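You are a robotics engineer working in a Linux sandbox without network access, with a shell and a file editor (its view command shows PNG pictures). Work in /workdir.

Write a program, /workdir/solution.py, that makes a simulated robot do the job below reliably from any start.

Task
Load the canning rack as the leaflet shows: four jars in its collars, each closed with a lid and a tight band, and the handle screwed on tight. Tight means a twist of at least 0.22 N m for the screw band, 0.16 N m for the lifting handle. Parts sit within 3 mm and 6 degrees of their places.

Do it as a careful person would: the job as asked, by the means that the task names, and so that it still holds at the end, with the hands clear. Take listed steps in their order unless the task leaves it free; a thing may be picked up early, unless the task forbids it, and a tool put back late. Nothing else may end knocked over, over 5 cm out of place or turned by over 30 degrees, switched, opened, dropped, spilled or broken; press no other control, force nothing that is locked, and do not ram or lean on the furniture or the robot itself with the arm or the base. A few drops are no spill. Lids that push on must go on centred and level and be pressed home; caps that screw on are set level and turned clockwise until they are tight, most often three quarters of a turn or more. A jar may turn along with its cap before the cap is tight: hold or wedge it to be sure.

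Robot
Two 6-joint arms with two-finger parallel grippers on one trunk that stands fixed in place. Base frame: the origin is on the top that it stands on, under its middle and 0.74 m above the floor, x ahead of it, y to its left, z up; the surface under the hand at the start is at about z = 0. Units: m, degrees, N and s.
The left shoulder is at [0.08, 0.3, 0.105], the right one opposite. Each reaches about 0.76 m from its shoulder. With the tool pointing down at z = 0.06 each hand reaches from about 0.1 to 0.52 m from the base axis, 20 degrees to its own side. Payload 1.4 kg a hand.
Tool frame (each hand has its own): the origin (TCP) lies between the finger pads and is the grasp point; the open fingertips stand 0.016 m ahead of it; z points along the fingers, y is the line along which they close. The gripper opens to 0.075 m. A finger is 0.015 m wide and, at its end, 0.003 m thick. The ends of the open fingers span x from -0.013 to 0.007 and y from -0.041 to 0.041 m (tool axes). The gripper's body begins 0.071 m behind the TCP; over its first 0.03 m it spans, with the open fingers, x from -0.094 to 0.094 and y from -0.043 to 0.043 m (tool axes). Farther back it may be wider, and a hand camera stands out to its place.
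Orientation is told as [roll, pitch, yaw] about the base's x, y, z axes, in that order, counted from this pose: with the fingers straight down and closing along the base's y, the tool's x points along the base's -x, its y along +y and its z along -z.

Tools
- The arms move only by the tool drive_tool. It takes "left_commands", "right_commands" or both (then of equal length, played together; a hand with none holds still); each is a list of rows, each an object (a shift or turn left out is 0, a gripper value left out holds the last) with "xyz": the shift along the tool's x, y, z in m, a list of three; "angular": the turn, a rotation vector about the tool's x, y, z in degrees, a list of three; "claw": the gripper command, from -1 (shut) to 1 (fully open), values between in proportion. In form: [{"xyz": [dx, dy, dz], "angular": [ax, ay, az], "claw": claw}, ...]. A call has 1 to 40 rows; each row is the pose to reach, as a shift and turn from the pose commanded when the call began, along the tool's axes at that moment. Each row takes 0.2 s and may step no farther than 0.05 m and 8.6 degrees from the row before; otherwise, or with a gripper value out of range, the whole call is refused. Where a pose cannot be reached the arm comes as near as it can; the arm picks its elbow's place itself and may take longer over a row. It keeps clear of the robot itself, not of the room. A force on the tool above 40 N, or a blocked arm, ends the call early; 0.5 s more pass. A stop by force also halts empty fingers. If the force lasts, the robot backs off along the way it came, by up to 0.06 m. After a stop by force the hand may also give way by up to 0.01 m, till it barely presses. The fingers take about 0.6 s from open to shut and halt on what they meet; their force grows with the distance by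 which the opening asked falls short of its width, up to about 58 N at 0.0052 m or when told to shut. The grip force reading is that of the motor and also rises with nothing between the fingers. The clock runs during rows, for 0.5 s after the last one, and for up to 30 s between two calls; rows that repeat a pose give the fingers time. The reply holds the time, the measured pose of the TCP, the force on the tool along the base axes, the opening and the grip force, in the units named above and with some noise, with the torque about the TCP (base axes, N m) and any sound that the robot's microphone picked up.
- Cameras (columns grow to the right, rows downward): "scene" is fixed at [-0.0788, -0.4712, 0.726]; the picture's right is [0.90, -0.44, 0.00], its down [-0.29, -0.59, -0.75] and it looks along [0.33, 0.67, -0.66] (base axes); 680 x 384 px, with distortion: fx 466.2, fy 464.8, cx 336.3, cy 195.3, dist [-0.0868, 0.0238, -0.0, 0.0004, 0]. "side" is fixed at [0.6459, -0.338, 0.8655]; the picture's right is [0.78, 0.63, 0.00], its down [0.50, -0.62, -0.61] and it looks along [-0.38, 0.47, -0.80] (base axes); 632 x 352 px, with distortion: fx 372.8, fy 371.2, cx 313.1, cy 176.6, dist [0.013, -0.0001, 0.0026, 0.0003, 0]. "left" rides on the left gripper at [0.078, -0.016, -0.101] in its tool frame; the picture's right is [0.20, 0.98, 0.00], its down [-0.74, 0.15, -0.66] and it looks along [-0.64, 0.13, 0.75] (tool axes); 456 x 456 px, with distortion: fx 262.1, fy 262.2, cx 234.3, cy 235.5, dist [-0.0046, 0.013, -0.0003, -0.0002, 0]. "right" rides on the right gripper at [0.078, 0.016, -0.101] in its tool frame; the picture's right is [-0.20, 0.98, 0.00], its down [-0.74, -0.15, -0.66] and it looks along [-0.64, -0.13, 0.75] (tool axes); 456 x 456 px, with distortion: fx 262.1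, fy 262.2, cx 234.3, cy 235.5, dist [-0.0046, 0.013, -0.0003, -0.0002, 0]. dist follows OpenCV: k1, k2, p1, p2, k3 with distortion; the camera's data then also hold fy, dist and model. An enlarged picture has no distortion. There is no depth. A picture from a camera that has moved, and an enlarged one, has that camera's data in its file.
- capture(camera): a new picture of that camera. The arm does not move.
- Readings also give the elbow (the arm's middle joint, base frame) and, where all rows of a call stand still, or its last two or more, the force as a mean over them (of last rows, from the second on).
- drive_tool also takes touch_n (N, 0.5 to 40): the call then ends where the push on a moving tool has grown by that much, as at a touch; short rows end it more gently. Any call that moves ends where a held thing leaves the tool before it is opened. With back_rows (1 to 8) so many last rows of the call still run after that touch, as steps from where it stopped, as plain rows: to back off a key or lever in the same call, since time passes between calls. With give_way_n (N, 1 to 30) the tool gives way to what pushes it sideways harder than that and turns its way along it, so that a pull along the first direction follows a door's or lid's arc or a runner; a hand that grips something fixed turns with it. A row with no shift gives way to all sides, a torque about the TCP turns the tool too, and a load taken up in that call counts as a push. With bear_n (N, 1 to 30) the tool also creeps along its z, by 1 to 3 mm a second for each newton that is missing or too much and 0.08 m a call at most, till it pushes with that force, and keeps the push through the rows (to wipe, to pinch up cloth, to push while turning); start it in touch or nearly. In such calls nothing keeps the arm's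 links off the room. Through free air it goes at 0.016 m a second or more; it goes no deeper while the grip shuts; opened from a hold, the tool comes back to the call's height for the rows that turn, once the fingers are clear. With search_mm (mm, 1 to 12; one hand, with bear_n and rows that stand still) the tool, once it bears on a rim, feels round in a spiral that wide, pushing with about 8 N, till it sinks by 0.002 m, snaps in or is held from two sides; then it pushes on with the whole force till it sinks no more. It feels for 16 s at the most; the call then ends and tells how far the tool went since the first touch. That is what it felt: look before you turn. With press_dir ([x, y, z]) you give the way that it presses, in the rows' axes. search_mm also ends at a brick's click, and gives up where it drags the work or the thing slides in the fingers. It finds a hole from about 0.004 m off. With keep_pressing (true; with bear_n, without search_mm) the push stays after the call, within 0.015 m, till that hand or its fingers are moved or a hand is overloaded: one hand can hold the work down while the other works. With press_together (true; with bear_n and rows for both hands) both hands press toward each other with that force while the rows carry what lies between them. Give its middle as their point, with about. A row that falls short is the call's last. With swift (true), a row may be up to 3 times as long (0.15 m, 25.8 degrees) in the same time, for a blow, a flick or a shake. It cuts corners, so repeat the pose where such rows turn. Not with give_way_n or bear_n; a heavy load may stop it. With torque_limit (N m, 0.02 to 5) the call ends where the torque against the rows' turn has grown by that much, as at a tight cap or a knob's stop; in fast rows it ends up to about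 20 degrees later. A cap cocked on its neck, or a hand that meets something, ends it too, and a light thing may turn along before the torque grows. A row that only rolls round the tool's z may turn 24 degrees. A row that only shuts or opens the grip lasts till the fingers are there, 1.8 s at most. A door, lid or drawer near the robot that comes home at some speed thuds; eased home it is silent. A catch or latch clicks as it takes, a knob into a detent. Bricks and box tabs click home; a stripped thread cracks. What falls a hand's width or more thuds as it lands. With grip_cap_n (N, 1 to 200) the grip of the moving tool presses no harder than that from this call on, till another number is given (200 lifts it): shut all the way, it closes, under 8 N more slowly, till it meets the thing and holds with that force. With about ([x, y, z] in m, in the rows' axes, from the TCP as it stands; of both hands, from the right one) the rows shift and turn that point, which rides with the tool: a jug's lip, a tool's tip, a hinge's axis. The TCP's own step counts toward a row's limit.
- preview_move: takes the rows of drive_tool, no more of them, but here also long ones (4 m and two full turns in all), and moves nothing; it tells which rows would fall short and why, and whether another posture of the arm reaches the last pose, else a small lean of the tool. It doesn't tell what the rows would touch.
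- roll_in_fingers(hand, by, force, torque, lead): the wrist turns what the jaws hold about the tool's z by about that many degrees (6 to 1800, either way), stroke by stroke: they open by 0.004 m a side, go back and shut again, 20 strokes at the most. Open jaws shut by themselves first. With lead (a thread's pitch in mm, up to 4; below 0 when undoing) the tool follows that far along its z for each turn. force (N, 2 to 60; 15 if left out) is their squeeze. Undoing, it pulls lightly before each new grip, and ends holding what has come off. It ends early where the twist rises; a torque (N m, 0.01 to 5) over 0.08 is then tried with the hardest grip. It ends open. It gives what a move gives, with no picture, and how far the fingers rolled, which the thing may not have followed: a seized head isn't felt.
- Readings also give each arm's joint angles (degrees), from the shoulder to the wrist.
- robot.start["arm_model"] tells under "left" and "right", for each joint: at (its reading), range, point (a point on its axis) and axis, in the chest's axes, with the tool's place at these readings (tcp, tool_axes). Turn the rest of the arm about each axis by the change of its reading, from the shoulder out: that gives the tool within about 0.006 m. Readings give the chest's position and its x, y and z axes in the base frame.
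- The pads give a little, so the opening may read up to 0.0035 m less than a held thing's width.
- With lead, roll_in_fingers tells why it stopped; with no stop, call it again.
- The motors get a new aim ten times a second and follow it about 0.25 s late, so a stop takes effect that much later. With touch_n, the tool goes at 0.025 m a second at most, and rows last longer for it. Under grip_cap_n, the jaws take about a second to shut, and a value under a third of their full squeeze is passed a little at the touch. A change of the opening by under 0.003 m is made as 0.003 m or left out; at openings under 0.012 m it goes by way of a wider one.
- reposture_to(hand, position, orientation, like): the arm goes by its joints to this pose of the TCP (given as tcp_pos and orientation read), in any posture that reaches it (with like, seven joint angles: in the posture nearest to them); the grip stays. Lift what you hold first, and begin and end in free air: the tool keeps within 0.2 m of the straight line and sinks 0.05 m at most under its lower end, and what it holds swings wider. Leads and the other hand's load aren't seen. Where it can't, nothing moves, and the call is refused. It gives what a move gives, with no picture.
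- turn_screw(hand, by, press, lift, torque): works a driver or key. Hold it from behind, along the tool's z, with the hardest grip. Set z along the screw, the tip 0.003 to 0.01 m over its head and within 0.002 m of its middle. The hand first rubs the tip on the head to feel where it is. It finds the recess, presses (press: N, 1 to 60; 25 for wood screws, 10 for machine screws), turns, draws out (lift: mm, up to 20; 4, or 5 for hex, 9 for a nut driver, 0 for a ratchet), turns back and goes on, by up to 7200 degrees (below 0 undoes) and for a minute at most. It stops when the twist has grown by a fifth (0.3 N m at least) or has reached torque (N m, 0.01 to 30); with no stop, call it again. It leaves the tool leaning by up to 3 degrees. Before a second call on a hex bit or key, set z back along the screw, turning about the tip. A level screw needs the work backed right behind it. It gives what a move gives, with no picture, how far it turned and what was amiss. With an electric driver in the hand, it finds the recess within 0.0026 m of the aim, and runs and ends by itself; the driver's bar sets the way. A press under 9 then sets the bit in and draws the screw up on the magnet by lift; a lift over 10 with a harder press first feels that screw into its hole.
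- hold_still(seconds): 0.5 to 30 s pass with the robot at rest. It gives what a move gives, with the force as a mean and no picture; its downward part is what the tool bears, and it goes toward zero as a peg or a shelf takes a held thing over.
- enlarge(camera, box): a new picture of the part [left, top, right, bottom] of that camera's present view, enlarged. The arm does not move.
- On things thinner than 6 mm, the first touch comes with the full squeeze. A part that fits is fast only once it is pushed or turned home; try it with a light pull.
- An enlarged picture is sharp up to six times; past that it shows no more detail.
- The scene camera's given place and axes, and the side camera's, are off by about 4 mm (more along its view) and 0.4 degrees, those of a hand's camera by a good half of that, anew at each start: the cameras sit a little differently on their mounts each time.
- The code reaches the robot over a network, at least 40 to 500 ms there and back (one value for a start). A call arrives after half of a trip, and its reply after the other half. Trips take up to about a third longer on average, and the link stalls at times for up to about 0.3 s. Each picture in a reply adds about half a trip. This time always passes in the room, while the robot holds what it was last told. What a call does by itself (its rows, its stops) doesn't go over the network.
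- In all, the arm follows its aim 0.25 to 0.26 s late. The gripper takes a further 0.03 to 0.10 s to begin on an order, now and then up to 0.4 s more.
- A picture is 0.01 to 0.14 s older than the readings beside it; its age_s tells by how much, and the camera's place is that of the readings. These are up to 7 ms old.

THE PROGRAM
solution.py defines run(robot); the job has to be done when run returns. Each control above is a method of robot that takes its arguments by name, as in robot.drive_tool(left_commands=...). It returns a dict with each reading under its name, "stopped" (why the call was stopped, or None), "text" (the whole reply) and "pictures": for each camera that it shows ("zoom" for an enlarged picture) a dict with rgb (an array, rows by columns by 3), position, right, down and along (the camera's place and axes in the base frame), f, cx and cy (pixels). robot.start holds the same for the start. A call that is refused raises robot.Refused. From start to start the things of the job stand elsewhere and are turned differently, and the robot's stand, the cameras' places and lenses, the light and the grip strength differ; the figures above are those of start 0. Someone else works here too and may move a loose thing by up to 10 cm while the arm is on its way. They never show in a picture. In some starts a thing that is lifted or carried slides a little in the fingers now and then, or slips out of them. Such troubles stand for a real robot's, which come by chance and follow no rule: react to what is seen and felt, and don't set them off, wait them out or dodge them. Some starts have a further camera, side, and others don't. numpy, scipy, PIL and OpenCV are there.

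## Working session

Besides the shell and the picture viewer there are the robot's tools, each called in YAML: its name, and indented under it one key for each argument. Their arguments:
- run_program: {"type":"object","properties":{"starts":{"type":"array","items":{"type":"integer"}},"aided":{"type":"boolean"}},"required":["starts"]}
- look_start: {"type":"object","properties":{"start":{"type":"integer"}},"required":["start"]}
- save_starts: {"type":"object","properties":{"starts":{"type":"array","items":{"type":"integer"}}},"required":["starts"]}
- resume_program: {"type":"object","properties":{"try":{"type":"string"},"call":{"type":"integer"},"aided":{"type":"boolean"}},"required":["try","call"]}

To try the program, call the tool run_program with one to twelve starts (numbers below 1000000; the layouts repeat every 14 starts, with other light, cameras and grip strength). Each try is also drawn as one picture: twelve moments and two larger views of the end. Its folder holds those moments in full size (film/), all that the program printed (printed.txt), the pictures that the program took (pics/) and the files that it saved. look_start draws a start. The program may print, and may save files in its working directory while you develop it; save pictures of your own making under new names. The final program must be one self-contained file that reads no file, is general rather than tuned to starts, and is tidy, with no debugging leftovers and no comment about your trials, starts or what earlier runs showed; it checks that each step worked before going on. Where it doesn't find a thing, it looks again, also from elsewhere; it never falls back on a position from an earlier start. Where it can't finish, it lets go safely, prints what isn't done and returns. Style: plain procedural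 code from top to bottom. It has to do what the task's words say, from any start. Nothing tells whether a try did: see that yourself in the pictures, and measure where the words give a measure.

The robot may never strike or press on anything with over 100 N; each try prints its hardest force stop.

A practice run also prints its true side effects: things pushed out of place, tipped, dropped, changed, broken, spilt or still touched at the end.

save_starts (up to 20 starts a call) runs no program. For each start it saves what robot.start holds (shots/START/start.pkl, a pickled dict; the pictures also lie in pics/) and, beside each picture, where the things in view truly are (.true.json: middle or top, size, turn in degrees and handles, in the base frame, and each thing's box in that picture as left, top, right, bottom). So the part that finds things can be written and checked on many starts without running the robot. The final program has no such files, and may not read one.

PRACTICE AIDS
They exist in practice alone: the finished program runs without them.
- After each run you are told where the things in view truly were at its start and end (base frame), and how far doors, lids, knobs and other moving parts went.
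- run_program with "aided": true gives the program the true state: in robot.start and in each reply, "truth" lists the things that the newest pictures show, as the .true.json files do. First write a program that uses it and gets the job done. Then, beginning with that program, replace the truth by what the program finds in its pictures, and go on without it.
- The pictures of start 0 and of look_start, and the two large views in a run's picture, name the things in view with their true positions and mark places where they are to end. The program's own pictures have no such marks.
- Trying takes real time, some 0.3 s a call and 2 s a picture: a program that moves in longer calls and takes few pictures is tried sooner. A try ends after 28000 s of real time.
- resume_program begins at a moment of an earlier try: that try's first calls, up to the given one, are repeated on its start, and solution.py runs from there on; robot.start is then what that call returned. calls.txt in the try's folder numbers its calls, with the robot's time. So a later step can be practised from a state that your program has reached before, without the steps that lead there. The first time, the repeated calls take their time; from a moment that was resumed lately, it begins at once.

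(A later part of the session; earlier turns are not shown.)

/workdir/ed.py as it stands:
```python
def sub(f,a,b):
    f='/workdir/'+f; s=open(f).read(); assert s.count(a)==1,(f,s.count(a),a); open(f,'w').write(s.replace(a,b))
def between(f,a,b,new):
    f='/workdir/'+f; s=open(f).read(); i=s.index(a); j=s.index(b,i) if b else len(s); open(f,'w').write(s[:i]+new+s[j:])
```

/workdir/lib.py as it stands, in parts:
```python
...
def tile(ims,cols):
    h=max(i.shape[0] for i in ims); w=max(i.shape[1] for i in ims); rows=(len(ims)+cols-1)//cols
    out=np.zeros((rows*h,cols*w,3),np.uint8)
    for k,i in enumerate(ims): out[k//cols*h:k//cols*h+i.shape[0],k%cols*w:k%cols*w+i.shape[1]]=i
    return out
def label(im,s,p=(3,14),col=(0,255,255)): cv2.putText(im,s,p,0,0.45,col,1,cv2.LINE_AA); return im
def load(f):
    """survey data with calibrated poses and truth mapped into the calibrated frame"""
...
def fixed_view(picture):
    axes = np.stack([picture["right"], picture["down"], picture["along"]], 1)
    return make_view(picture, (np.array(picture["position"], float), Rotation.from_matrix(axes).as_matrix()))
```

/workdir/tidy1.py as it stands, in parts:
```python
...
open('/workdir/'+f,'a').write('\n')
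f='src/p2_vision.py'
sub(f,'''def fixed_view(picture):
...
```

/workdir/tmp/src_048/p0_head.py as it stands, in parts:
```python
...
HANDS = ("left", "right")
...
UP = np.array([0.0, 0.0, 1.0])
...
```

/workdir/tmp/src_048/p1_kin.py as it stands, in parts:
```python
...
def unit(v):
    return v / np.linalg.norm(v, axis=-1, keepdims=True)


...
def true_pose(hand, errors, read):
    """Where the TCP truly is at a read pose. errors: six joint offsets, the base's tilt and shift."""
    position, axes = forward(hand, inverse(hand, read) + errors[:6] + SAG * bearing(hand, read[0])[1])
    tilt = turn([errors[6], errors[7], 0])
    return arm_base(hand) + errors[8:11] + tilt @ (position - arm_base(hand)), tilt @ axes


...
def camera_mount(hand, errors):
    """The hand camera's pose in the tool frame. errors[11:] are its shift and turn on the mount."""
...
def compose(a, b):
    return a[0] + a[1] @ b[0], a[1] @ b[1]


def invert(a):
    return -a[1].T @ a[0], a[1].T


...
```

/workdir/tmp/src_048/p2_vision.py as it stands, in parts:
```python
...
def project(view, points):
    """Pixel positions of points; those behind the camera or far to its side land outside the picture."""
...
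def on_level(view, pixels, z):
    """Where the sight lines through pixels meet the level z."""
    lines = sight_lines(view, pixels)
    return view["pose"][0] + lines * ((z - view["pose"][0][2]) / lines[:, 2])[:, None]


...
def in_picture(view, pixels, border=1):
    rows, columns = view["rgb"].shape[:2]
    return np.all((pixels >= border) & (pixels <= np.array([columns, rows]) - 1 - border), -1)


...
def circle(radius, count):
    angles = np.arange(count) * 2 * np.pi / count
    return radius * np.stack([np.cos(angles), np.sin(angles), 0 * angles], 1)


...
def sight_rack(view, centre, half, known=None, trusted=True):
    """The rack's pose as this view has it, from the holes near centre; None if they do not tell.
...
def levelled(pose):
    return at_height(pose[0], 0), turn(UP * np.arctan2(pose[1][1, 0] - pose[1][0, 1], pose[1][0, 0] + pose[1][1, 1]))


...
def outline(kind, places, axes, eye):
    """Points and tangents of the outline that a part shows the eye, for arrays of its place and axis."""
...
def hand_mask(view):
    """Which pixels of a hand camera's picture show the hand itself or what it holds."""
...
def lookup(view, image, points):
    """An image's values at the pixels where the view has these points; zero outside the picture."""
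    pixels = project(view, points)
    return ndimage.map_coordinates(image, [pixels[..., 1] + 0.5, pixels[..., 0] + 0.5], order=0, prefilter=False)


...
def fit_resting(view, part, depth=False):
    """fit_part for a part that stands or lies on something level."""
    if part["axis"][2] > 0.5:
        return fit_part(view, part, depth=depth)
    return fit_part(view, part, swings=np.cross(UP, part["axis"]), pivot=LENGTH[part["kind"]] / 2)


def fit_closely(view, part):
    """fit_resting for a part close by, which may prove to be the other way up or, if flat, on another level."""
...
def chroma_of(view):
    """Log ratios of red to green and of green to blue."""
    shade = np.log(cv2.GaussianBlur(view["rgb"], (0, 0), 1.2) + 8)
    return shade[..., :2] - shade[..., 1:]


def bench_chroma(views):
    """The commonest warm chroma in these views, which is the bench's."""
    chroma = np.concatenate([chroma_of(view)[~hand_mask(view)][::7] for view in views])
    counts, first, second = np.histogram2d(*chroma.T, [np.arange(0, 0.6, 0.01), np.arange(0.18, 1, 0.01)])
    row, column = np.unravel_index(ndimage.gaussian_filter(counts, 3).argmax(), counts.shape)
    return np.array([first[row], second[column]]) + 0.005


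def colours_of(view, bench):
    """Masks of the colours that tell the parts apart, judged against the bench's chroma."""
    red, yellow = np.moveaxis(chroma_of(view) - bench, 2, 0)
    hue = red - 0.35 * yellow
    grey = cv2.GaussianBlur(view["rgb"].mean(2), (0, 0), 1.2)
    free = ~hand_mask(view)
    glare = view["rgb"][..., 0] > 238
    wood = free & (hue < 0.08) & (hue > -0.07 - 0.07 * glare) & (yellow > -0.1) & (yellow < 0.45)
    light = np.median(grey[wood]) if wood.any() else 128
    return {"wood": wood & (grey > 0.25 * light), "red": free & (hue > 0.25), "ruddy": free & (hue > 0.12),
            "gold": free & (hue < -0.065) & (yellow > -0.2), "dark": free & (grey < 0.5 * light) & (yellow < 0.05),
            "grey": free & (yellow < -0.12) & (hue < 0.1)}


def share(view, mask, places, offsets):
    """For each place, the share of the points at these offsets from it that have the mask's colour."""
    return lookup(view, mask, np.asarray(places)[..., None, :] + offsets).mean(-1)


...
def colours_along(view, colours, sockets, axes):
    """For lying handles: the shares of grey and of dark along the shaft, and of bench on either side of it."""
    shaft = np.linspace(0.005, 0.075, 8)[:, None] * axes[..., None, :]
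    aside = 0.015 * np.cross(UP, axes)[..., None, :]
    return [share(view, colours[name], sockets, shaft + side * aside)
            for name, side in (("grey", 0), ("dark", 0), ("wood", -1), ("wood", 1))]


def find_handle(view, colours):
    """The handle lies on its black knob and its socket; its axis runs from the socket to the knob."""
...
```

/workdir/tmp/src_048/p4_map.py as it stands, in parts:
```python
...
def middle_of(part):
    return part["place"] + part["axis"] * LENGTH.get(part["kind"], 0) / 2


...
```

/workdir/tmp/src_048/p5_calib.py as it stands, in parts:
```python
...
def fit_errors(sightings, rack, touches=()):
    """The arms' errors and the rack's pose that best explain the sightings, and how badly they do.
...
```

View /workdir/tmp/m.png

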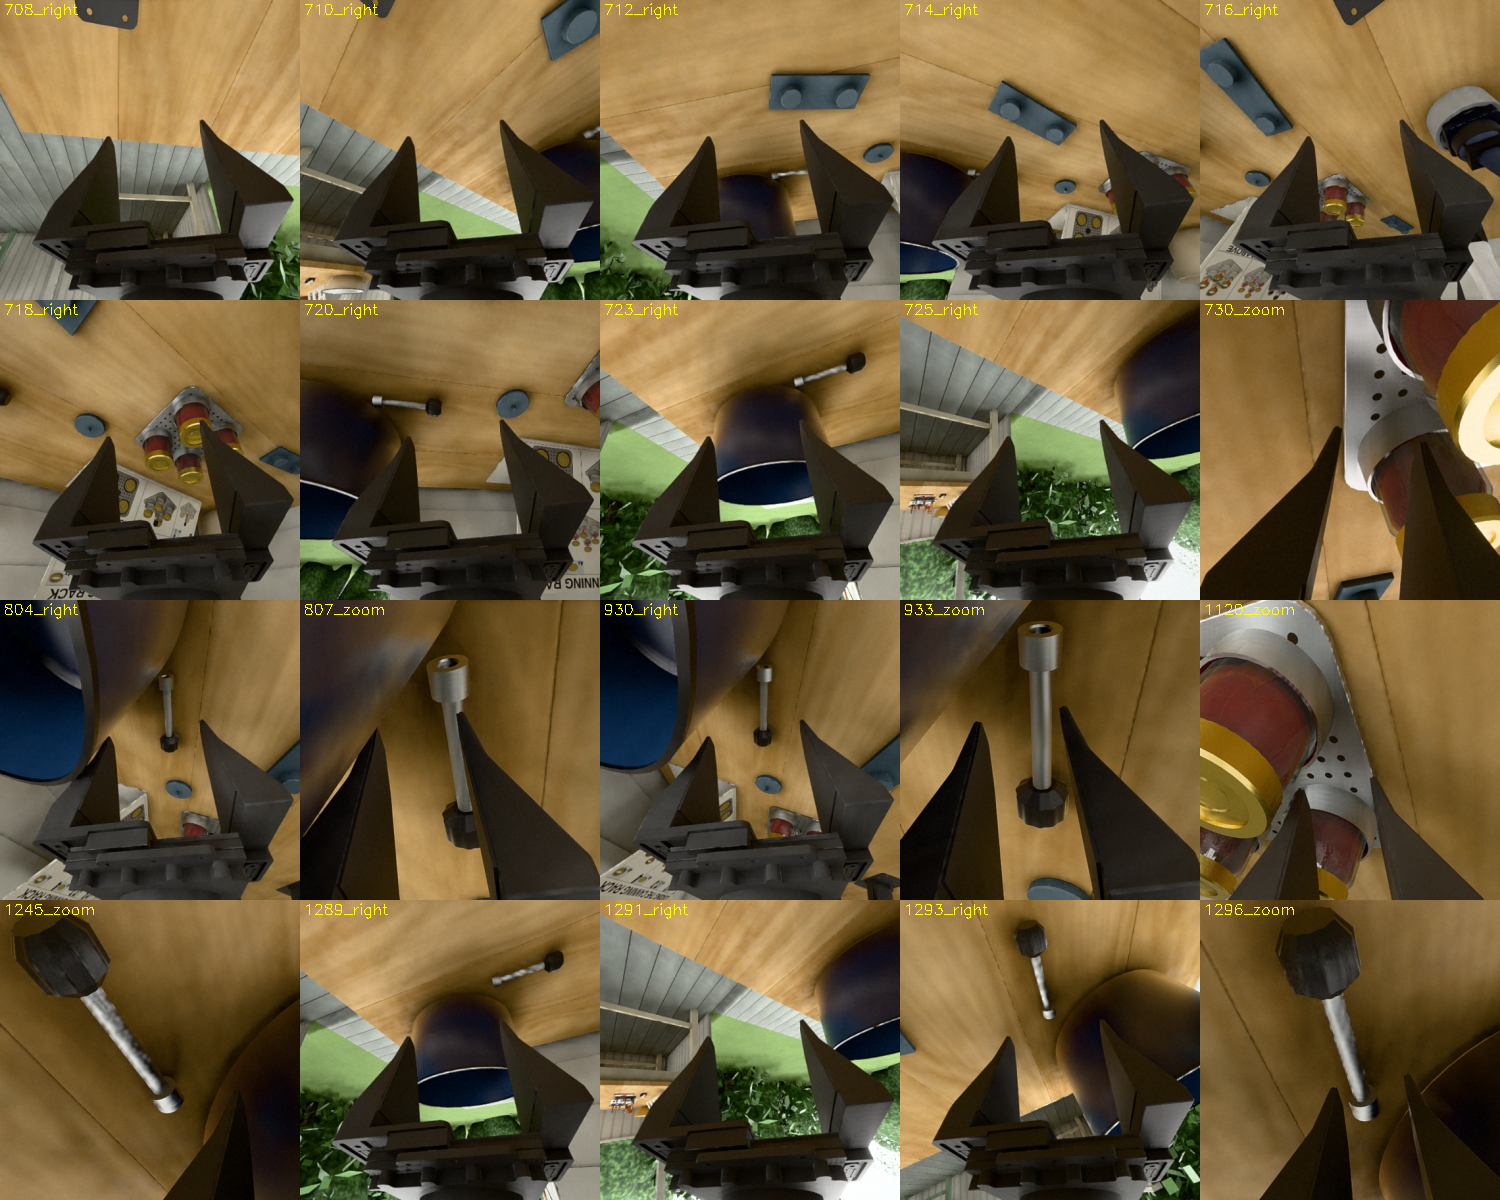

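```bash
cd /workdir; sed -n 1,24p lib.py; cat > off.py <<'E'
"""offline world from the pictures of a final-build run"""
from lib import *
from PIL import Image
def pics(d):
    fs=glob.glob(f'/workdir/runs/{d}/pics/*_left.png')+glob.glob(f'/workdir/runs/{d}/pics/*_right.png')+glob.glob(f'/workdir/runs/{d}/pics/*_zoom.png')
    return sorted(fs,key=lambda f:int(f.split('/')[-1].split('_')[0]))
def raw(f,h=None):
    j=json.load(open(f[:-3]+'json')); j['rgb']=np.array(Image.open(f).convert('RGB')); h=h or f.split('_')[-1][:-4]
    v=fixed_view(j); v.update(hand=h,read=compose(v['pose'],invert(camera_mount(h,np.zeros(17)))),opening=0.075,held=None,name=f.split('/')[-1][:-4]); return v
def cal(v,errors):
    e=errors[v['hand']]; v['pose']=compose(true_pose(v['hand'],e,v['read']),camera_mount(v['hand'],e)); return v
def offline(d):
    cache=f'/workdir/tmp/off_{d}.pkl'
    if os.path.exists(cache): return pickle.load(open(cache,'rb'))
    vs=[raw(f) for f in pics(d) if not f.endswith('zoom.png')][2:]
    S={h:[] for h in HANDS}; rack=None
    for v in vs[:20]:
        s=sight_rack(v,on_level(v,[[v['lens'][0,2],v['lens'][1,2]/2]],0)[0],0.2)
        if s: rack=levelled(s)
    for v in vs[20:30]:
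        s=sight_rack(v,rack[0],0.2,rack,False)
        if s: rack=levelled(s); S[v['hand']].append((v['read'],compose(invert(v['pose']),s)))
    errors,rack,mis=fit_errors(S,rack)
    out={'errors':errors,'rack':rack,'mis':mis,'chroma':{h:bench_chroma([v for v in vs[:20] if v['hand']==h]) for h in HANDS},'n':{h:len(S[h]) for h in S}}
    pickle.dump(out,open(cache,'wb')); return out
E
cat > t92.py <<'E'
import os
from off import *
np.set_printoptions(suppress=True,precision=3,linewidth=200)
d='048_start62'; W=offline(d); print(W['mis'],W['n'],W['rack'][0],W['chroma'])
for f in pics(d):
    n=int(f.split('/')[-1].split('_')[0])
    if f.endswith('zoom.png') or not (n<100 or 680<n<940 or n>1280): continue
    v=cal(raw(f),W['errors']); c=colours_of(v,W['chroma'][v['hand']])
    hs=find_handle(v,c)
    p=project(v,np.array([0.457,-0.243,0.012])); vis=in_picture(v,p) and lookup(v,~hand_mask(v),np.array([[0.457,-0.243,0.012]]))[0]
    if hs or vis: print(v['name'],'vis' if vis else '',round(np.linalg.norm(v['pose'][0]-[0.457,-0.243,0]),2),[(middle_of(h),h['axis'],round(h['score'],2)) for h in hs])
E
sed -i '1a import os' off.py; time python3 t92.py
```

```text
import glob,pickle,json,sys
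for f in sorted(glob.glob('/workdir/src/p*.py')): exec(open(f).read())
np.set_printoptions(suppress=True,linewidth=200,precision=3)
def bgr(v,s=1):
    im=np.ascontiguousarray(np.clip(v['rgb'],0,255).astype(np.uint8)[...,::-1])
    return cv2.resize(im,None,fx=s,fy=s,interpolation=cv2.INTER_CUBIC) if s!=1 else im
def draw(im,v,pts,col=(0,255,0),s=1,closed=False,t=1):
    u=(project(v,np.asarray(pts,float))+0.5)*s-0.5
    cv2.polylines(im,[np.round(u*16).astype(np.int32)],closed,col,t,cv2.LINE_AA,4)
def tile(ims,cols):
    h=max(i.shape[0] for i in ims); w=max(i.shape[1] for i in ims); rows=(len(ims)+cols-1)//cols
    out=np.zeros((rows*h,cols*w,3),np.uint8)
    for k,i in enumerate(ims): out[k//cols*h:k//cols*h+i.shape[0],k%cols*w:k%cols*w+i.shape[1]]=i
    return out
def label(im,s,p=(3,14),col=(0,255,255)): cv2.putText(im,s,p,0,0.45,col,1,cv2.LINE_AA); return im
def load(f):
    """survey data with calibrated poses and truth mapped into the calibrated frame"""
    D=pickle.load(open(f,'rb')); C=pickle.load(open('/workdir/tmp/cal.pkl','rb'))
    if f in C: D.update(C[f])
    else:
        t=D['rack_truth']; r=D['rack']; R=turn(UP*wrap(4*(np.arctan2(r[1][1,0],r[1][0,0])-np.radians(t['yaw'])))/4); D['T']=(r[0]-R@at_height(t['centre'],0),R)
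    R=D['T'][1]
    for v in D['views']+D['close']:
        h=v['hand']; e=D['errors'][h]; v['rgb']=v['rgb'].astype(np.float32); v['raw']=v['pose']; v.setdefault('held',None); v.setdefault('opening',0.075)
0.7695500273433298 {'left': 3, 'right': 5} [0.345 0.11  0.   ] {'left': array([0.255, 0.545]), 'right': array([0.205, 0.445])}
000_right vis 0.28 []
008_left vis 0.54 []
028_right vis 0.32 []
030_right vis 0.36 []
042_right vis 0.43 []
695_left vis 0.52 []
712_right vis 0.43 []
716_right  0.47 [(array([0.257, 0.082, 0.012]), array([-0.15 , -0.987,  0.06 ]), np.float64(0.43))]
720_right vis 0.32 []
723_right vis 0.36 []
746_left vis 0.52 []
763_right vis 0.43 []
772_right vis 0.32 []
774_right vis 0.36 []
791_left vis 0.54 [(array([ 0.45 , -0.263,  0.012]), array([-0.137,  0.989,  0.059]), np.float64(0.42))]
804_right vis 0.26 []
809_right vis 0.25 []
825_left vis 0.52 []
842_right vis 0.43 []
850_right vis 0.32 []
852_right vis 0.36 []
870_left vis 0.54 []
887_right vis 0.43 []
889_right vis 0.45 []
895_right vis 0.35 []
897_right vis 0.31 []
916_left vis 0.52 [(array([ 0.452, -0.248,  0.012]), array([-0.036,  0.998,  0.06 ]), np.float64(0.46))]
918_left vis 0.53 []
930_right vis 0.25 []
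935_right vis 0.25 []
1287_right vis 0.32 [(array([ 0.452, -0.246,  0.012]), array([-0.047,  0.997,  0.06 ]), np.float64(0.6))]
1289_right vis 0.36 []
1293_right vis 0.23 []
real	0m55.705s
user	0m52.127s
sys	0m4.654s
```

```bash
cd /workdir; cat > t93.py <<'E'
from off import *
d='048_start62'; W=offline(d); ims=[]
ax=unit(np.array([-0.047,0.997,0.06])); H={'kind':'handle','axis':ax,'place':np.array([0.452,-0.246,0.012])-ax*0.055}
for n in ('028_right','720_right','723_right','804_right','897_right','1293_right','716_right'):
    v=cal(raw(f'runs/{d}/pics/{n}.png'),W['errors']); c=colours_of(v,W['chroma'][v['hand']])
    h=fit_resting(v,H) if n!='716_right' else find_handle(v,c)[0]
    k=h['place']+h['axis']*0.097
    print(n,round(h['score'],2),middle_of(h),'knob dark',share(v,c['dark'],k,circle(0.007,8)),'ring',share(v,c['dark'],k,circle(0.026,12)),'grey,dark,wood,wood',np.array(colours_along(v,c,h['place'],h['axis'])))
    red,yellow=np.moveaxis(chroma_of(v)-W['chroma'][v['hand']],2,0); grey=cv2.GaussianBlur(v['rgb'].mean(2),(0,0),1.2)
    pts=k+circle(0.007,8); print('   knob yellow',lookup(v,yellow,pts),'grey',lookup(v,grey,pts).round(),np.median(grey[c['wood']]))
    pts=h['place']+np.linspace(0.005,0.075,8)[:,None]*h['axis']; print('   shaft yellow',lookup(v,yellow,pts),'hue',lookup(v,red-0.35*yellow,pts))
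    m=np.zeros(v['rgb'].shape,np.uint8); m[c['wood']]=(40,90,130); m[c['grey']]=(200,200,200); m[c['dark']]=(255,0,0)
    p=project(v,middle_of(h)).astype(int); x,y=np.clip(p-90,0,456-180)
    ims+=[label(cv2.resize(bgr(v)[y:y+180,x:x+180],(360,360)),n),cv2.resize(m[y:y+180,x:x+180],(360,360))]
cv2.imwrite('tmp/m.png',tile(ims,4))
E
python3 t93.py
```

```text
028_right 0.57 [ 0.451 -0.246  0.012] knob dark 1.0 ring 0.0 grey,dark,wood,wood [1.   0.   0.25 0.  ]
   knob yellow [-0.237 -0.178 -0.144 -0.184 -0.212 -0.274 -0.22  -0.274] grey [26. 19. 21. 24. 28. 32. 20. 26.] 118.415306
   shaft yellow [-0.42  -0.349 -0.413 -0.354 -0.38  -0.385 -0.376 -0.363] hue [-0.063 -0.061 -0.058 -0.062 -0.062 -0.053 -0.067 -0.064]
720_right 0.59 [ 0.452 -0.246  0.012] knob dark 1.0 ring 0.0 grey,dark,wood,wood [1.    0.    0.125 0.   ]
   knob yellow [-0.27  -0.055 -0.023 -0.089 -0.176 -0.251 -0.282 -0.315] grey [22. 13. 17. 20. 22. 26. 26. 28.] 108.95116
   shaft yellow [-0.424 -0.394 -0.395 -0.385 -0.383 -0.387 -0.384 -0.387] hue [-0.058 -0.062 -0.068 -0.062 -0.066 -0.068 -0.063 -0.062]
723_right 0.54 [ 0.451 -0.246  0.012] knob dark 0.875 ring 0.0 grey,dark,wood,wood [1.    0.    0.125 0.125]
   knob yellow [-0.142 -0.065  0.015 -0.012 -0.098 -0.203  0.067 -0.041] grey [22. 18. 18. 21. 24. 28. 14. 15.] 132.11331
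   shaft yellow [-0.408 -0.367 -0.355 -0.384 -0.388 -0.377 -0.406 -0.368] hue [-0.065 -0.053 -0.063 -0.068 -0.059 -0.068 -0.061 -0.064]
804_right 0.65 [ 0.452 -0.248  0.012] knob dark 1.0 ring 0.0 grey,dark,wood,wood [1.    0.    0.125 0.   ]
   knob yellow [-0.26  -0.156 -0.07   0.038 -0.119 -0.371 -0.379 -0.335] grey [20. 21. 17. 17. 28. 49. 42. 27.] 106.01153
   shaft yellow [-0.314 -0.318 -0.328 -0.338 -0.345 -0.365 -0.342 -0.362] hue [-0.086 -0.082 -0.069 -0.062 -0.064 -0.057 -0.068 -0.068]
897_right 0.55 [ 0.451 -0.246  0.012] knob dark 0.875 ring 0.0 grey,dark,wood,wood [1.    0.    0.125 0.   ]
   knob yellow [-0.171 -0.088  0.065 -0.16  -0.22  -0.266 -0.067 -0.147] grey [19. 16. 16. 24. 29. 34. 15. 18.] 117.92062
   shaft yellow [-0.401 -0.343 -0.373 -0.389 -0.369 -0.373 -0.38  -0.382] hue [-0.071 -0.069 -0.069 -0.056 -0.059 -0.062 -0.061 -0.069]
1293_right 0.49 [ 0.452 -0.246  0.012] knob dark 0.875 ring 0.0 grey,dark,wood,wood [1.    0.125 0.125 0.   ]
   knob yellow [-0.343 -0.198  0.085 -0.095 -0.188 -0.305 -0.317 -0.389] grey [40. 25. 18. 23. 27. 33. 37. 55.] 126.58685
   shaft yellow [-0.421 -0.28  -0.423 -0.421 -0.409 -0.418 -0.422 -0.423] hue [-0.062 -0.07  -0.064 -0.066 -0.06  -0.07  -0.065 -0.063]
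716_right 0.43 [0.257 0.082 0.012] knob dark 0.625 ring 0.08333333333333333 grey,dark,wood,wood [0.875 0.125 1.    0.25 ]
   knob yellow [-0.199 -0.179 -0.095  0.113  0.105  0.096 -0.185 -0.301] grey [57. 52. 57. 83. 93. 83. 60. 64.] 129.65472
   shaft yellow [-0.096 -0.366 -0.408 -0.404 -0.4   -0.378 -0.35  -0.27 ] hue [-0.05  -0.068 -0.06  -0.059 -0.044 -0.037 -0.035 -0.025]
```

View /workdir/tmp/m.png

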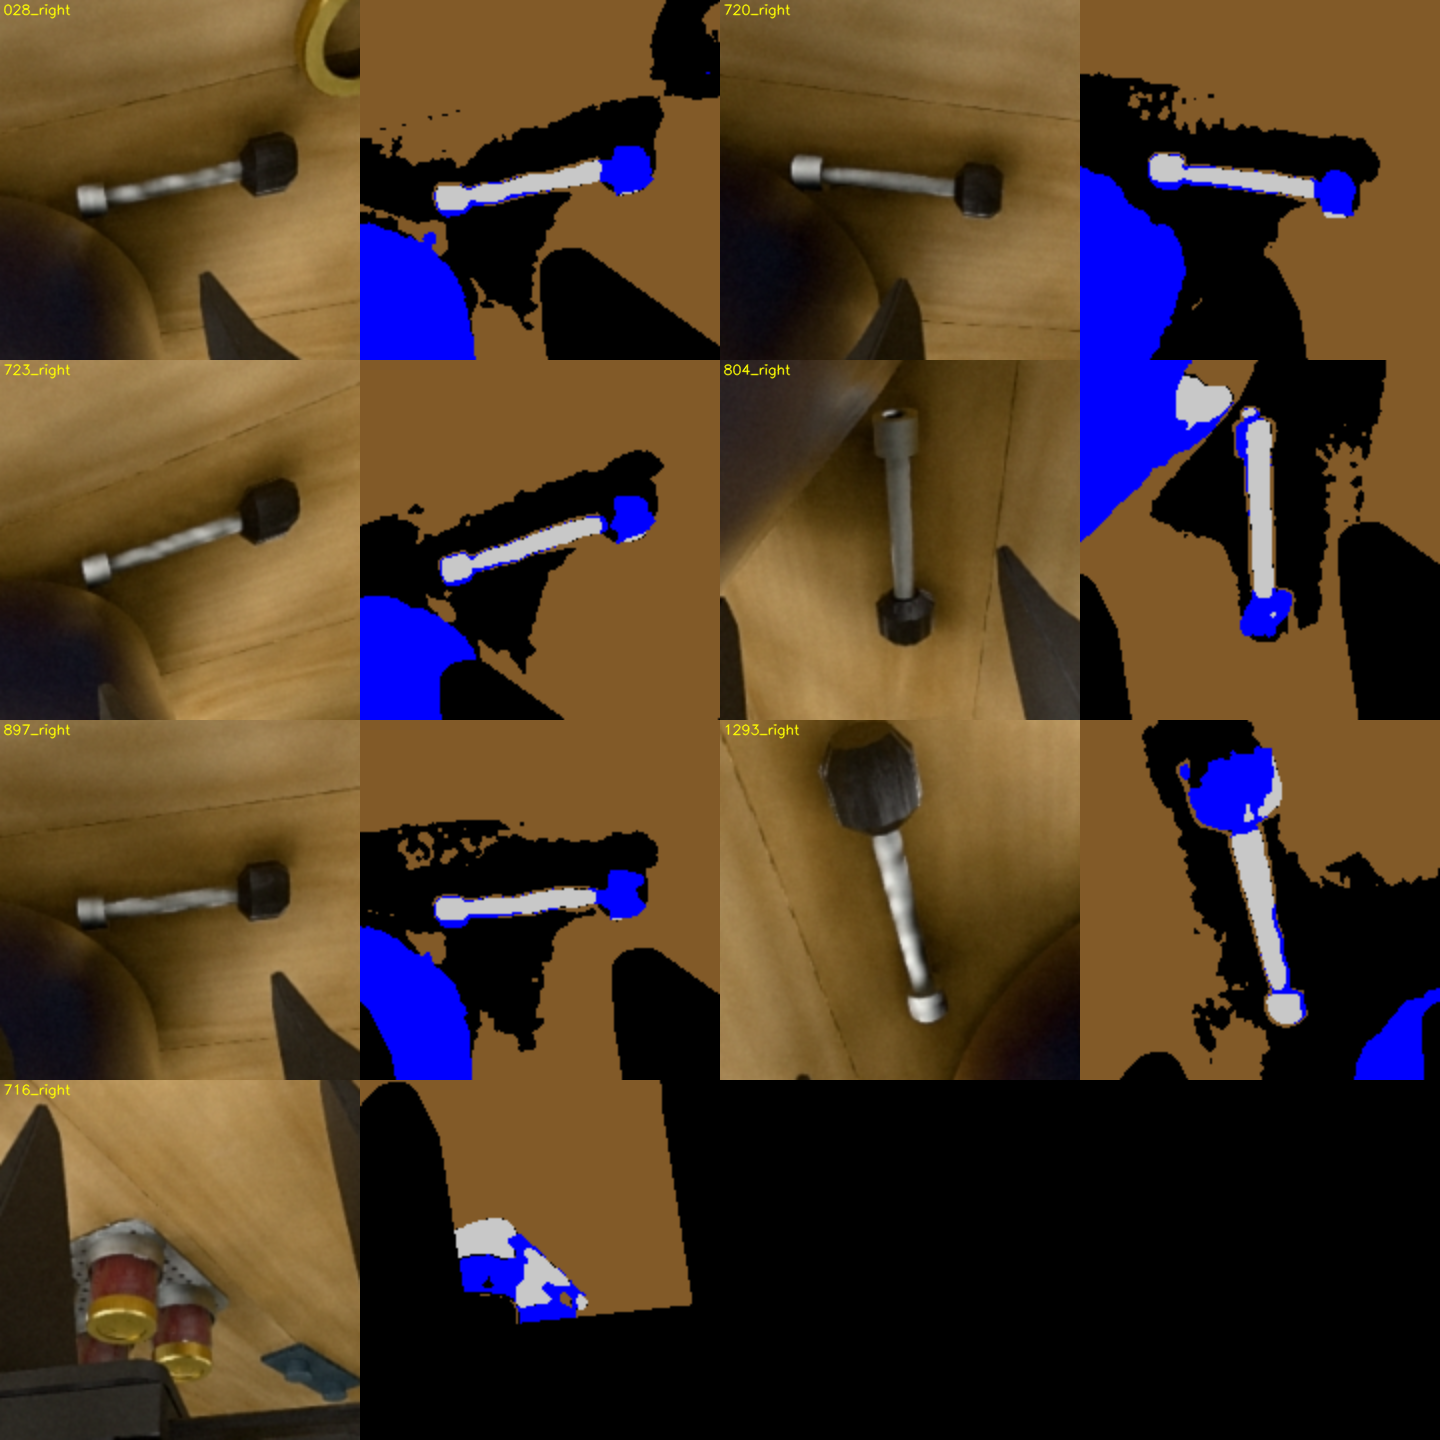

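```bash
cd /workdir; cat > t94.py <<'E'
from off import *
d='048_start62'; W=offline(d); ims=[]
ax=unit(np.array([-0.047,0.997,0.06])); H={'kind':'handle','axis':ax,'place':np.array([0.452,-0.246,0.012])-ax*0.055}
for n in ('028_right','720_right','804_right','1293_right'):
    v=cal(raw(f'runs/{d}/pics/{n}.png'),W['errors'])
    red,yellow=np.moveaxis(chroma_of(v)-W['chroma'][v['hand']],2,0); grey=cv2.GaussianBlur(v['rgb'].mean(2),(0,0),1.2)
    for s in(-1,1):
        pts=H['place']+np.linspace(0.005,0.075,8)[:,None]*ax+s*0.015*np.cross(UP,ax)
        print(n,'yellow',lookup(v,yellow,pts).round(2),'hue',lookup(v,red-0.35*yellow,pts).round(2),lookup(v,grey,pts).round())
for n,prev,g in (('807_zoom','804_right',([0.45,-0.263,0.012],[-0.137,0.989,0.059])),('933_zoom','930_right',([0.452,-0.248,0.012],[-0.036,0.998,0.06])),('1245_zoom','1242_right',None),('1296_zoom','1293_right',([0.452,-0.246,0.012],ax))):
    v=cal(raw(f'runs/{d}/pics/{n}.png','right'),W['errors']); v['opening']=0.03
    p=cal(raw(f'runs/{d}/pics/{prev}.png'),W['errors'])
    G=H if g is None else {'kind':'handle','axis':np.array(g[1]),'place':np.array(g[0])-np.array(g[1])*0.055}
    a=fit_resting(p,G); b=fit_closely(v,a); c=fit_closely(v,H)
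    print(n,'hover',middle_of(a),round(a['score'],2),'close',middle_of(b),round(b['score'],2),'from truth',middle_of(c),round(c['score'],2))
    im=bgr(v)
    for q in project(v,outline('handle',c['place'],c['axis'],v['pose'][0])[0]): cv2.circle(im,tuple(int(x) for x in q),1,(0,255,0),-1)
    ims.append(label(im,n))
cv2.imwrite('tmp/m.png',tile(ims,2))
E
python3 t94.py; awk '($1>=745&&$1<=756)||($1>=868&&$1<=879)||($1>=1175&&$1<=1186)' runs/048_start62/calls.txt | tr '\n' ';'
```

```text
028_right yellow [0.76 0.83 0.83 0.84 0.7  0.57 0.37 0.22] hue [-0.11 -0.19 -0.17 -0.21 -0.16 -0.12 -0.06 -0.03] [20. 27. 32. 38. 43. 53. 69. 84.]
028_right yellow [0.67 0.8  0.87 0.69 0.66 0.6  0.56 0.61] hue [-0.11 -0.14 -0.18 -0.14 -0.14 -0.12 -0.11 -0.13] [38. 37. 42. 47. 49. 52. 56. 53.]
720_right yellow [0.67 0.8  0.78 0.91 0.88 0.73 0.49 0.31] hue [-0.08 -0.14 -0.15 -0.19 -0.2  -0.15 -0.1  -0.05] [16. 19. 23. 25. 31. 40. 55. 68.]
720_right yellow [0.8  0.81 0.96 0.83 0.73 0.65 0.65 0.62] hue [-0.15 -0.16 -0.21 -0.17 -0.15 -0.13 -0.13 -0.13] [33. 33. 36. 37. 42. 47. 46. 48.]
804_right yellow [0.67 0.82 0.83 0.79 0.83 0.53 0.45 0.4 ] hue [-0.07 -0.15 -0.16 -0.16 -0.2  -0.12 -0.09 -0.07] [16. 21. 28. 36. 43. 58. 65. 67.]
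804_right yellow [0.67 0.63 0.64 0.62 0.61 0.62 0.68 0.75] hue [-0.13 -0.11 -0.12 -0.12 -0.12 -0.11 -0.14 -0.16] [46. 51. 52. 53. 55. 55. 53. 44.]
1293_right yellow [0.89 0.87 0.91 0.88 0.76 0.58 0.47 0.35] hue [-0.21 -0.19 -0.2  -0.19 -0.16 -0.11 -0.09 -0.06] [39. 37. 31. 38. 50. 59. 68. 79.]
1293_right yellow [0.46 0.57 0.46 0.52 0.5  0.52 0.49 0.52] hue [-0.09 -0.1  -0.08 -0.09 -0.09 -0.1  -0.09 -0.09] [64. 60. 62. 64. 68. 67. 68. 66.]
807_zoom hover [ 0.453 -0.262  0.012] 0.37 close [ 0.454 -0.26   0.012] 0.09 from truth [ 0.453 -0.246  0.012] 0.15
933_zoom hover [ 0.452 -0.248  0.012] 0.68 close [ 0.452 -0.246  0.012] 0.32 from truth [ 0.452 -0.246  0.012] 0.32
1245_zoom hover [ 0.453 -0.247  0.012] 0.58 close [ 0.451 -0.245  0.012] 0.16 from truth [ 0.451 -0.245  0.012] 0.16
1296_zoom hover [ 0.452 -0.246  0.012] 0.49 close [ 0.452 -0.246  0.012] 0.4 from truth [ 0.452 -0.246  0.012] 0.4
745 1260.1 s capture;746 1263.1 s drive_tool;747 1269.6 s drive_tool;748 1269.7 s capture;749 1271.8 s drive_tool;750 1273.4 s drive_tool;751 1273.6 s enlarge;752 1275.6 s drive_tool;753 1275.7 s capture;754 1282.7 s drive_tool;755 1284.4 s drive_tool;756 1284.5 s capture;868 1426.9 s capture;869 1429.8 s drive_tool;870 1436.5 s drive_tool;871 1436.7 s capture;872 1438.6 s drive_tool;873 1440.2 s drive_tool;874 1440.3 s enlarge;875 1442.4 s drive_tool;876 1442.5 s capture;877 1449.9 s drive_tool;878 1451.7 s drive_tool;879 1451.8 s capture;1175 1840.6 s capture;1176 1843.7 s drive_tool;1177 1847.2 s drive_tool;1178 1847.3 s capture;1179 1849.1 s drive_tool;1180 1850.7 s drive_tool;1181 1850.8 s enlarge;1182 1852.4 s drive_tool;1183 1852.5 s capture;1184 1856.5 s drive_tool;1185 1858.3 s drive_tool;1186 1858.4 s capture;
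```

View /workdir/tmp/m.png

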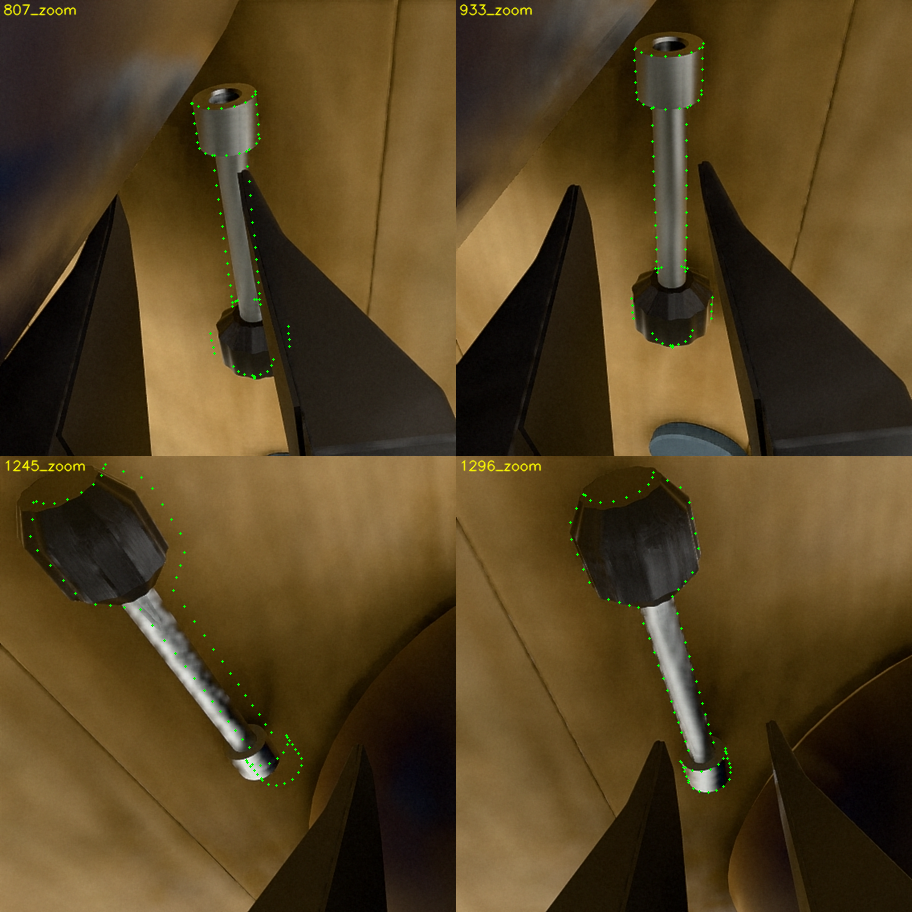

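```bash
cd /workdir; cat > e1.py <<'E'
from ed import sub
f='src/p2_vision.py'
sub(f,'''    return {"wood": wood & (grey > 0.25 * light), "red": free & (hue > 0.25), "ruddy": free & (hue > 0.12),
            "gold": free & (hue < -0.065) & (yellow > -0.2), "dark": free & (grey < 0.5 * light) & (yellow < 0.05),
            "grey": free & (yellow < -0.12) & (hue < 0.1)}
''','''    return {"wood": wood & (grey > 0.25 * light), "red": free & (hue > 0.25), "ruddy": free & (hue > 0.12),
            "gold": free & (hue < -0.065) & (yellow > -0.2), "dark": free & (grey < 0.5 * light) & (yellow < 0.05),
            "grey": free & (yellow < -0.12) & (hue < 0.1),
            "warm": free & (yellow > -0.1) & (hue < 0.08)}  # wood in light or in shade, where it looks like gold
''')
sub(f,'''(("grey", 0), ("dark", 0), ("wood", -1), ("wood", 1))]''','''(("grey", 0), ("dark", 0), ("warm", -1), ("warm", 1))]''')
E
python3 e1.py; ls shots | tr '\n' ' '; ls shots/0 shots/0/pics | head -20; python3 -c "
import json,glob
print(json.load(open(glob.glob('/workdir/shots/0/pics/*scene.true.json')[0])))" | cut -c1-600; nproc
```

```text
0 1 10 11 12 13 14 15 16 17 18 19 2 20 21 22 23 24 25 26 27 28 29 3 30 31 32 33 4 5 6 7 8 9 shots/0:
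pics
start.pkl

shots/0/pics:
000_left.json
000_left.png
000_left.true.json
000_right.json
000_right.png
000_right.true.json
000_scene.json
000_scene.png
000_scene.true.json
000_side.json
000_side.png
000_side.true.json
{'time_s': 0.0, 'things': [{'name': 'canning rack', 'centre': [0.3, 0.2, 0.012], 'size': [0.17, 0.17, 0.024], 'yaw': -90.0, 'tilt': 0, 'foot_top_z': [0.0, 0.024], 'box': [311, 172, 407, 240]}, {'name': 'currant jelly jar', 'centre': [0.072, 0.461, 0.032], 'size': [0.056, 0.056, 0.064], 'yaw': -176.0, 'tilt': 0, 'foot_top_z': [0.0, 0.064], 'box': [213, 143, 233, 174]}, {'name': 'sealing lid', 'centre': [0.221, 0.529, 0.026], 'size': [0.047, 0.047, 0.004], 'yaw': -92.0, 'tilt': 0, 'foot_top_z': [0.024, 0.028], 'box': [275, 127, 283, 137]}, {'name': 'currant jelly jar', 'centre': [0.366, 0.544, 0
2
```

```bash
cd /workdir; cat > t95.py <<'E'
from off import *
from multiprocessing import Pool
OLD={}; exec(''.join(open(f).read() for f in sorted(glob.glob('tmp/src_048/p*.py'))),OLD)
def truth(k):
    for s in (k%14,k%14+14):
        for f in glob.glob(f'shots/{s}/pics/*.true.json'):
            for t in json.load(open(f))['things']:
                if t['name']=='lifting handle': return np.array(t['centre'])
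def job(d):
    try:
        if d.startswith('048'): W=offline(d)
        else:
            f=sorted(glob.glob(f'runs/{d}/ckpt/*.pkl'),key=lambda f:int(f.split('/')[-1][:-4]))[0]; w,_=pickle.load(open(f,'rb'))
            W={'errors':{h:a['errors'] for h,a in w['arms'].items()},'chroma':w['chroma'],'rack':w['rack']}
    except Exception as e: return d,None,[]
    T=truth(int(d.split('start')[1])); out=[]
    fs=[f for f in pics(d) if not f.endswith('zoom.png')][2:]
    for f in fs[:20]+fs[30:36]+fs[36::3][:40]:
        v=cal(raw(f),W['errors']); c=colours_of(v,W['chroma'][v['hand']])
        new=find_handle(v,c); old=OLD['find_handle'](v,c)
        rec=lambda h:(middle_of(h),h['score'],np.array(colours_along(v,c,h['place'],h['axis'])),np.abs(((middle_of(h)-W['rack'][0])@W['rack'][1])[:2]).max(),np.linalg.norm(middle_of(h)-v['pose'][0]))
        out.append((v['name'],[rec(h) for h in old],[rec(h) for h in new]))
    return d,T,out
ds=[d.split('/')[-1] for d in sorted(glob.glob('runs/047_*')+glob.glob('runs/048_*'))]
with Pool(2) as p: R=p.map(job,ds,1)
pickle.dump(R,open('tmp/t95.pkl','wb'))
E
cat > t96.py <<'E'
import pickle,numpy as np
np.set_printoptions(suppress=True,precision=2)
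for d,T,out in pickle.load(open('tmp/t95.pkl','rb')):
    if T is None: print(d,'skip'); continue
    near=lambda r:np.hypot(*(r[0]-T)[:2])<0.03
    print(d,'hits old/new',[sum(near(r) for o in out for r in o[k]) for k in(1,2)],'others',[sum(not near(r) and r[3]>0.085 for o in out for r in o[k]) for k in(1,2)])
    for o in out:
        for r in o[2]:
            if not near(r) and r[3]>0.085: print('     ',o[0],r[0].round(3)[:2],round(r[1],2),r[2],'rack',round(r[3],3),'dist',round(r[4],2),'old' if any(np.allclose(q[0],r[0],atol=0.01) for q in o[1]) else 'NEW')
E
time OMP_NUM_THREADS=1 python3 t95.py; python3 t96.py | cut -c1-130 | head -150
```

```text
047_start41 hits old/new [np.int64(6), np.int64(6)] others [0, 0]
047_start42 hits old/new [np.int64(2), np.int64(4)] others [0, 0]
047_start43 hits old/new [np.int64(5), np.int64(5)] others [0, 0]
047_start44 hits old/new [np.int64(9), np.int64(9)] others [np.int64(2), np.int64(2)]
      052_right [ 0.28 -0.1 ] 0.33 [0.5  0.   0.38 0.62] rack 0.093 dist 0.3 old
      175_right [ 0.26 -0.5 ] 0.43 [1.   0.   0.38 1.  ] rack 0.356 dist 0.38 old
047_start45 hits old/new [np.int64(4), np.int64(4)] others [np.int64(1), np.int64(1)]
      676_right [0.17 0.  ] 0.6 [1. 0. 1. 1.] rack 0.256 dist 0.23 old
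047_start46 hits old/new [np.int64(5), np.int64(5)] others [0, 0]
047_start47 hits old/new [np.int64(5), np.int64(5)] others [np.int64(3), np.int64(5)]
      163_right [ 0.36 -0.34] 0.35 [1. 0. 1. 1.] rack 0.318 dist 0.32 old
      313_right [ 0.09 -0.31] 0.4 [1.   0.12 1.   0.25] rack 0.178 dist 0.45 NEW
      387_right [0.18 0.11] 0.4 [0.   0.   0.38 1.  ] rack 0.169 dist 0.44 NEW
      394_right [ 0.36 -0.34] 0.43 [0.62 0.   0.62 0.75] rack 0.32 dist 0.25 old
      451_right [ 0.36 -0.34] 0.57 [1.  0.  1.  0.5] rack 0.319 dist 0.25 old
047_start48 hits old/new [np.int64(3), np.int64(3)] others [0, 0]
047_start49 hits old/new [np.int64(3), np.int64(3)] others [0, 0]
047_start50 hits old/new [np.int64(3), np.int64(3)] others [0, np.int64(1)]
      008_left [ 0.1  -0.32] 0.34 [1.   0.12 1.   0.75] rack 0.426 dist 0.49 NEW
047_start51 hits old/new [np.int64(6), np.int64(6)] others [np.int64(1), np.int64(1)]
      678_left [ 0.15 -0.1 ] 0.44 [1.   0.12 1.   1.  ] rack 0.383 dist 0.24 old
047_start52 hits old/new [np.int64(0), np.int64(0)] others [np.int64(1), np.int64(2)]
      118_right [ 0.27 -0.59] 0.34 [0.62 0.12 0.25 1.  ] rack 0.351 dist 0.34 NEW
      705_right [ 0.17 -0.  ] 0.58 [1. 0. 1. 1.] rack 0.219 dist 0.23 old
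048_start53 hits old/new [np.int64(5), np.int64(5)] others [np.int64(1), np.int64(3)]
      008_left [ 0.09 -0.32] 0.34 [1.   0.12 1.   0.25] rack 0.481 dist 0.5 NEW
      049_left [0.28 0.02] 0.39 [1.   0.12 1.   0.25] rack 0.184 dist 0.33 NEW
      688_right [ 0.16 -0.07] 0.55 [1. 0. 1. 1.] rack 0.25 dist 0.22 old
048_start54 hits old/new [np.int64(3), np.int64(3)] others [np.int64(1), np.int64(1)]
      133_right [ 0.25 -0.18] 0.35 [1.   0.   0.38 1.  ] rack 0.322 dist 0.41 old
048_start55 hits old/new [np.int64(5), np.int64(5)] others [np.int64(1), np.int64(1)]
      175_right [ 0.37 -0.22] 0.34 [0.75 0.   0.5  1.  ] rack 0.259 dist 0.35 old
048_start56 hits old/new [np.int64(5), np.int64(5)] others [0, 0]
048_start57 hits old/new [np.int64(5), np.int64(5)] others [0, 0]
048_start58 hits old/new [np.int64(10), np.int64(10)] others [0, 0]
048_start59 hits old/new [np.int64(1), np.int64(3)] others [np.int64(1), np.int64(1)]
      713_right [0.17 0.  ] 0.58 [1. 0. 1. 1.] rack 0.255 dist 0.23 old
048_start60 hits old/new [np.int64(5), np.int64(5)] others [0, np.int64(1)]
      006_left [0.68 0.26] 0.37 [1.  0.  0.5 0.5] rack 0.363 dist 0.51 NEW
048_start61 hits old/new [np.int64(7), np.int64(7)] others [0, 0]
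048_start62 hits old/new [0, np.int64(7)] others [0, 0]
048_start63 hits old/new [np.int64(4), np.int64(4)] others [0, np.int64(1)]
      008_left [ 0.09 -0.32] 0.34 [0.   0.25 0.25 1.  ] rack 0.446 dist 0.49 NEW
048_start64 hits old/new [np.int64(4), np.int64(4)] others [0, 0]
real	5m55.715s
user	9m34.502s
sys	0m47.333s
```

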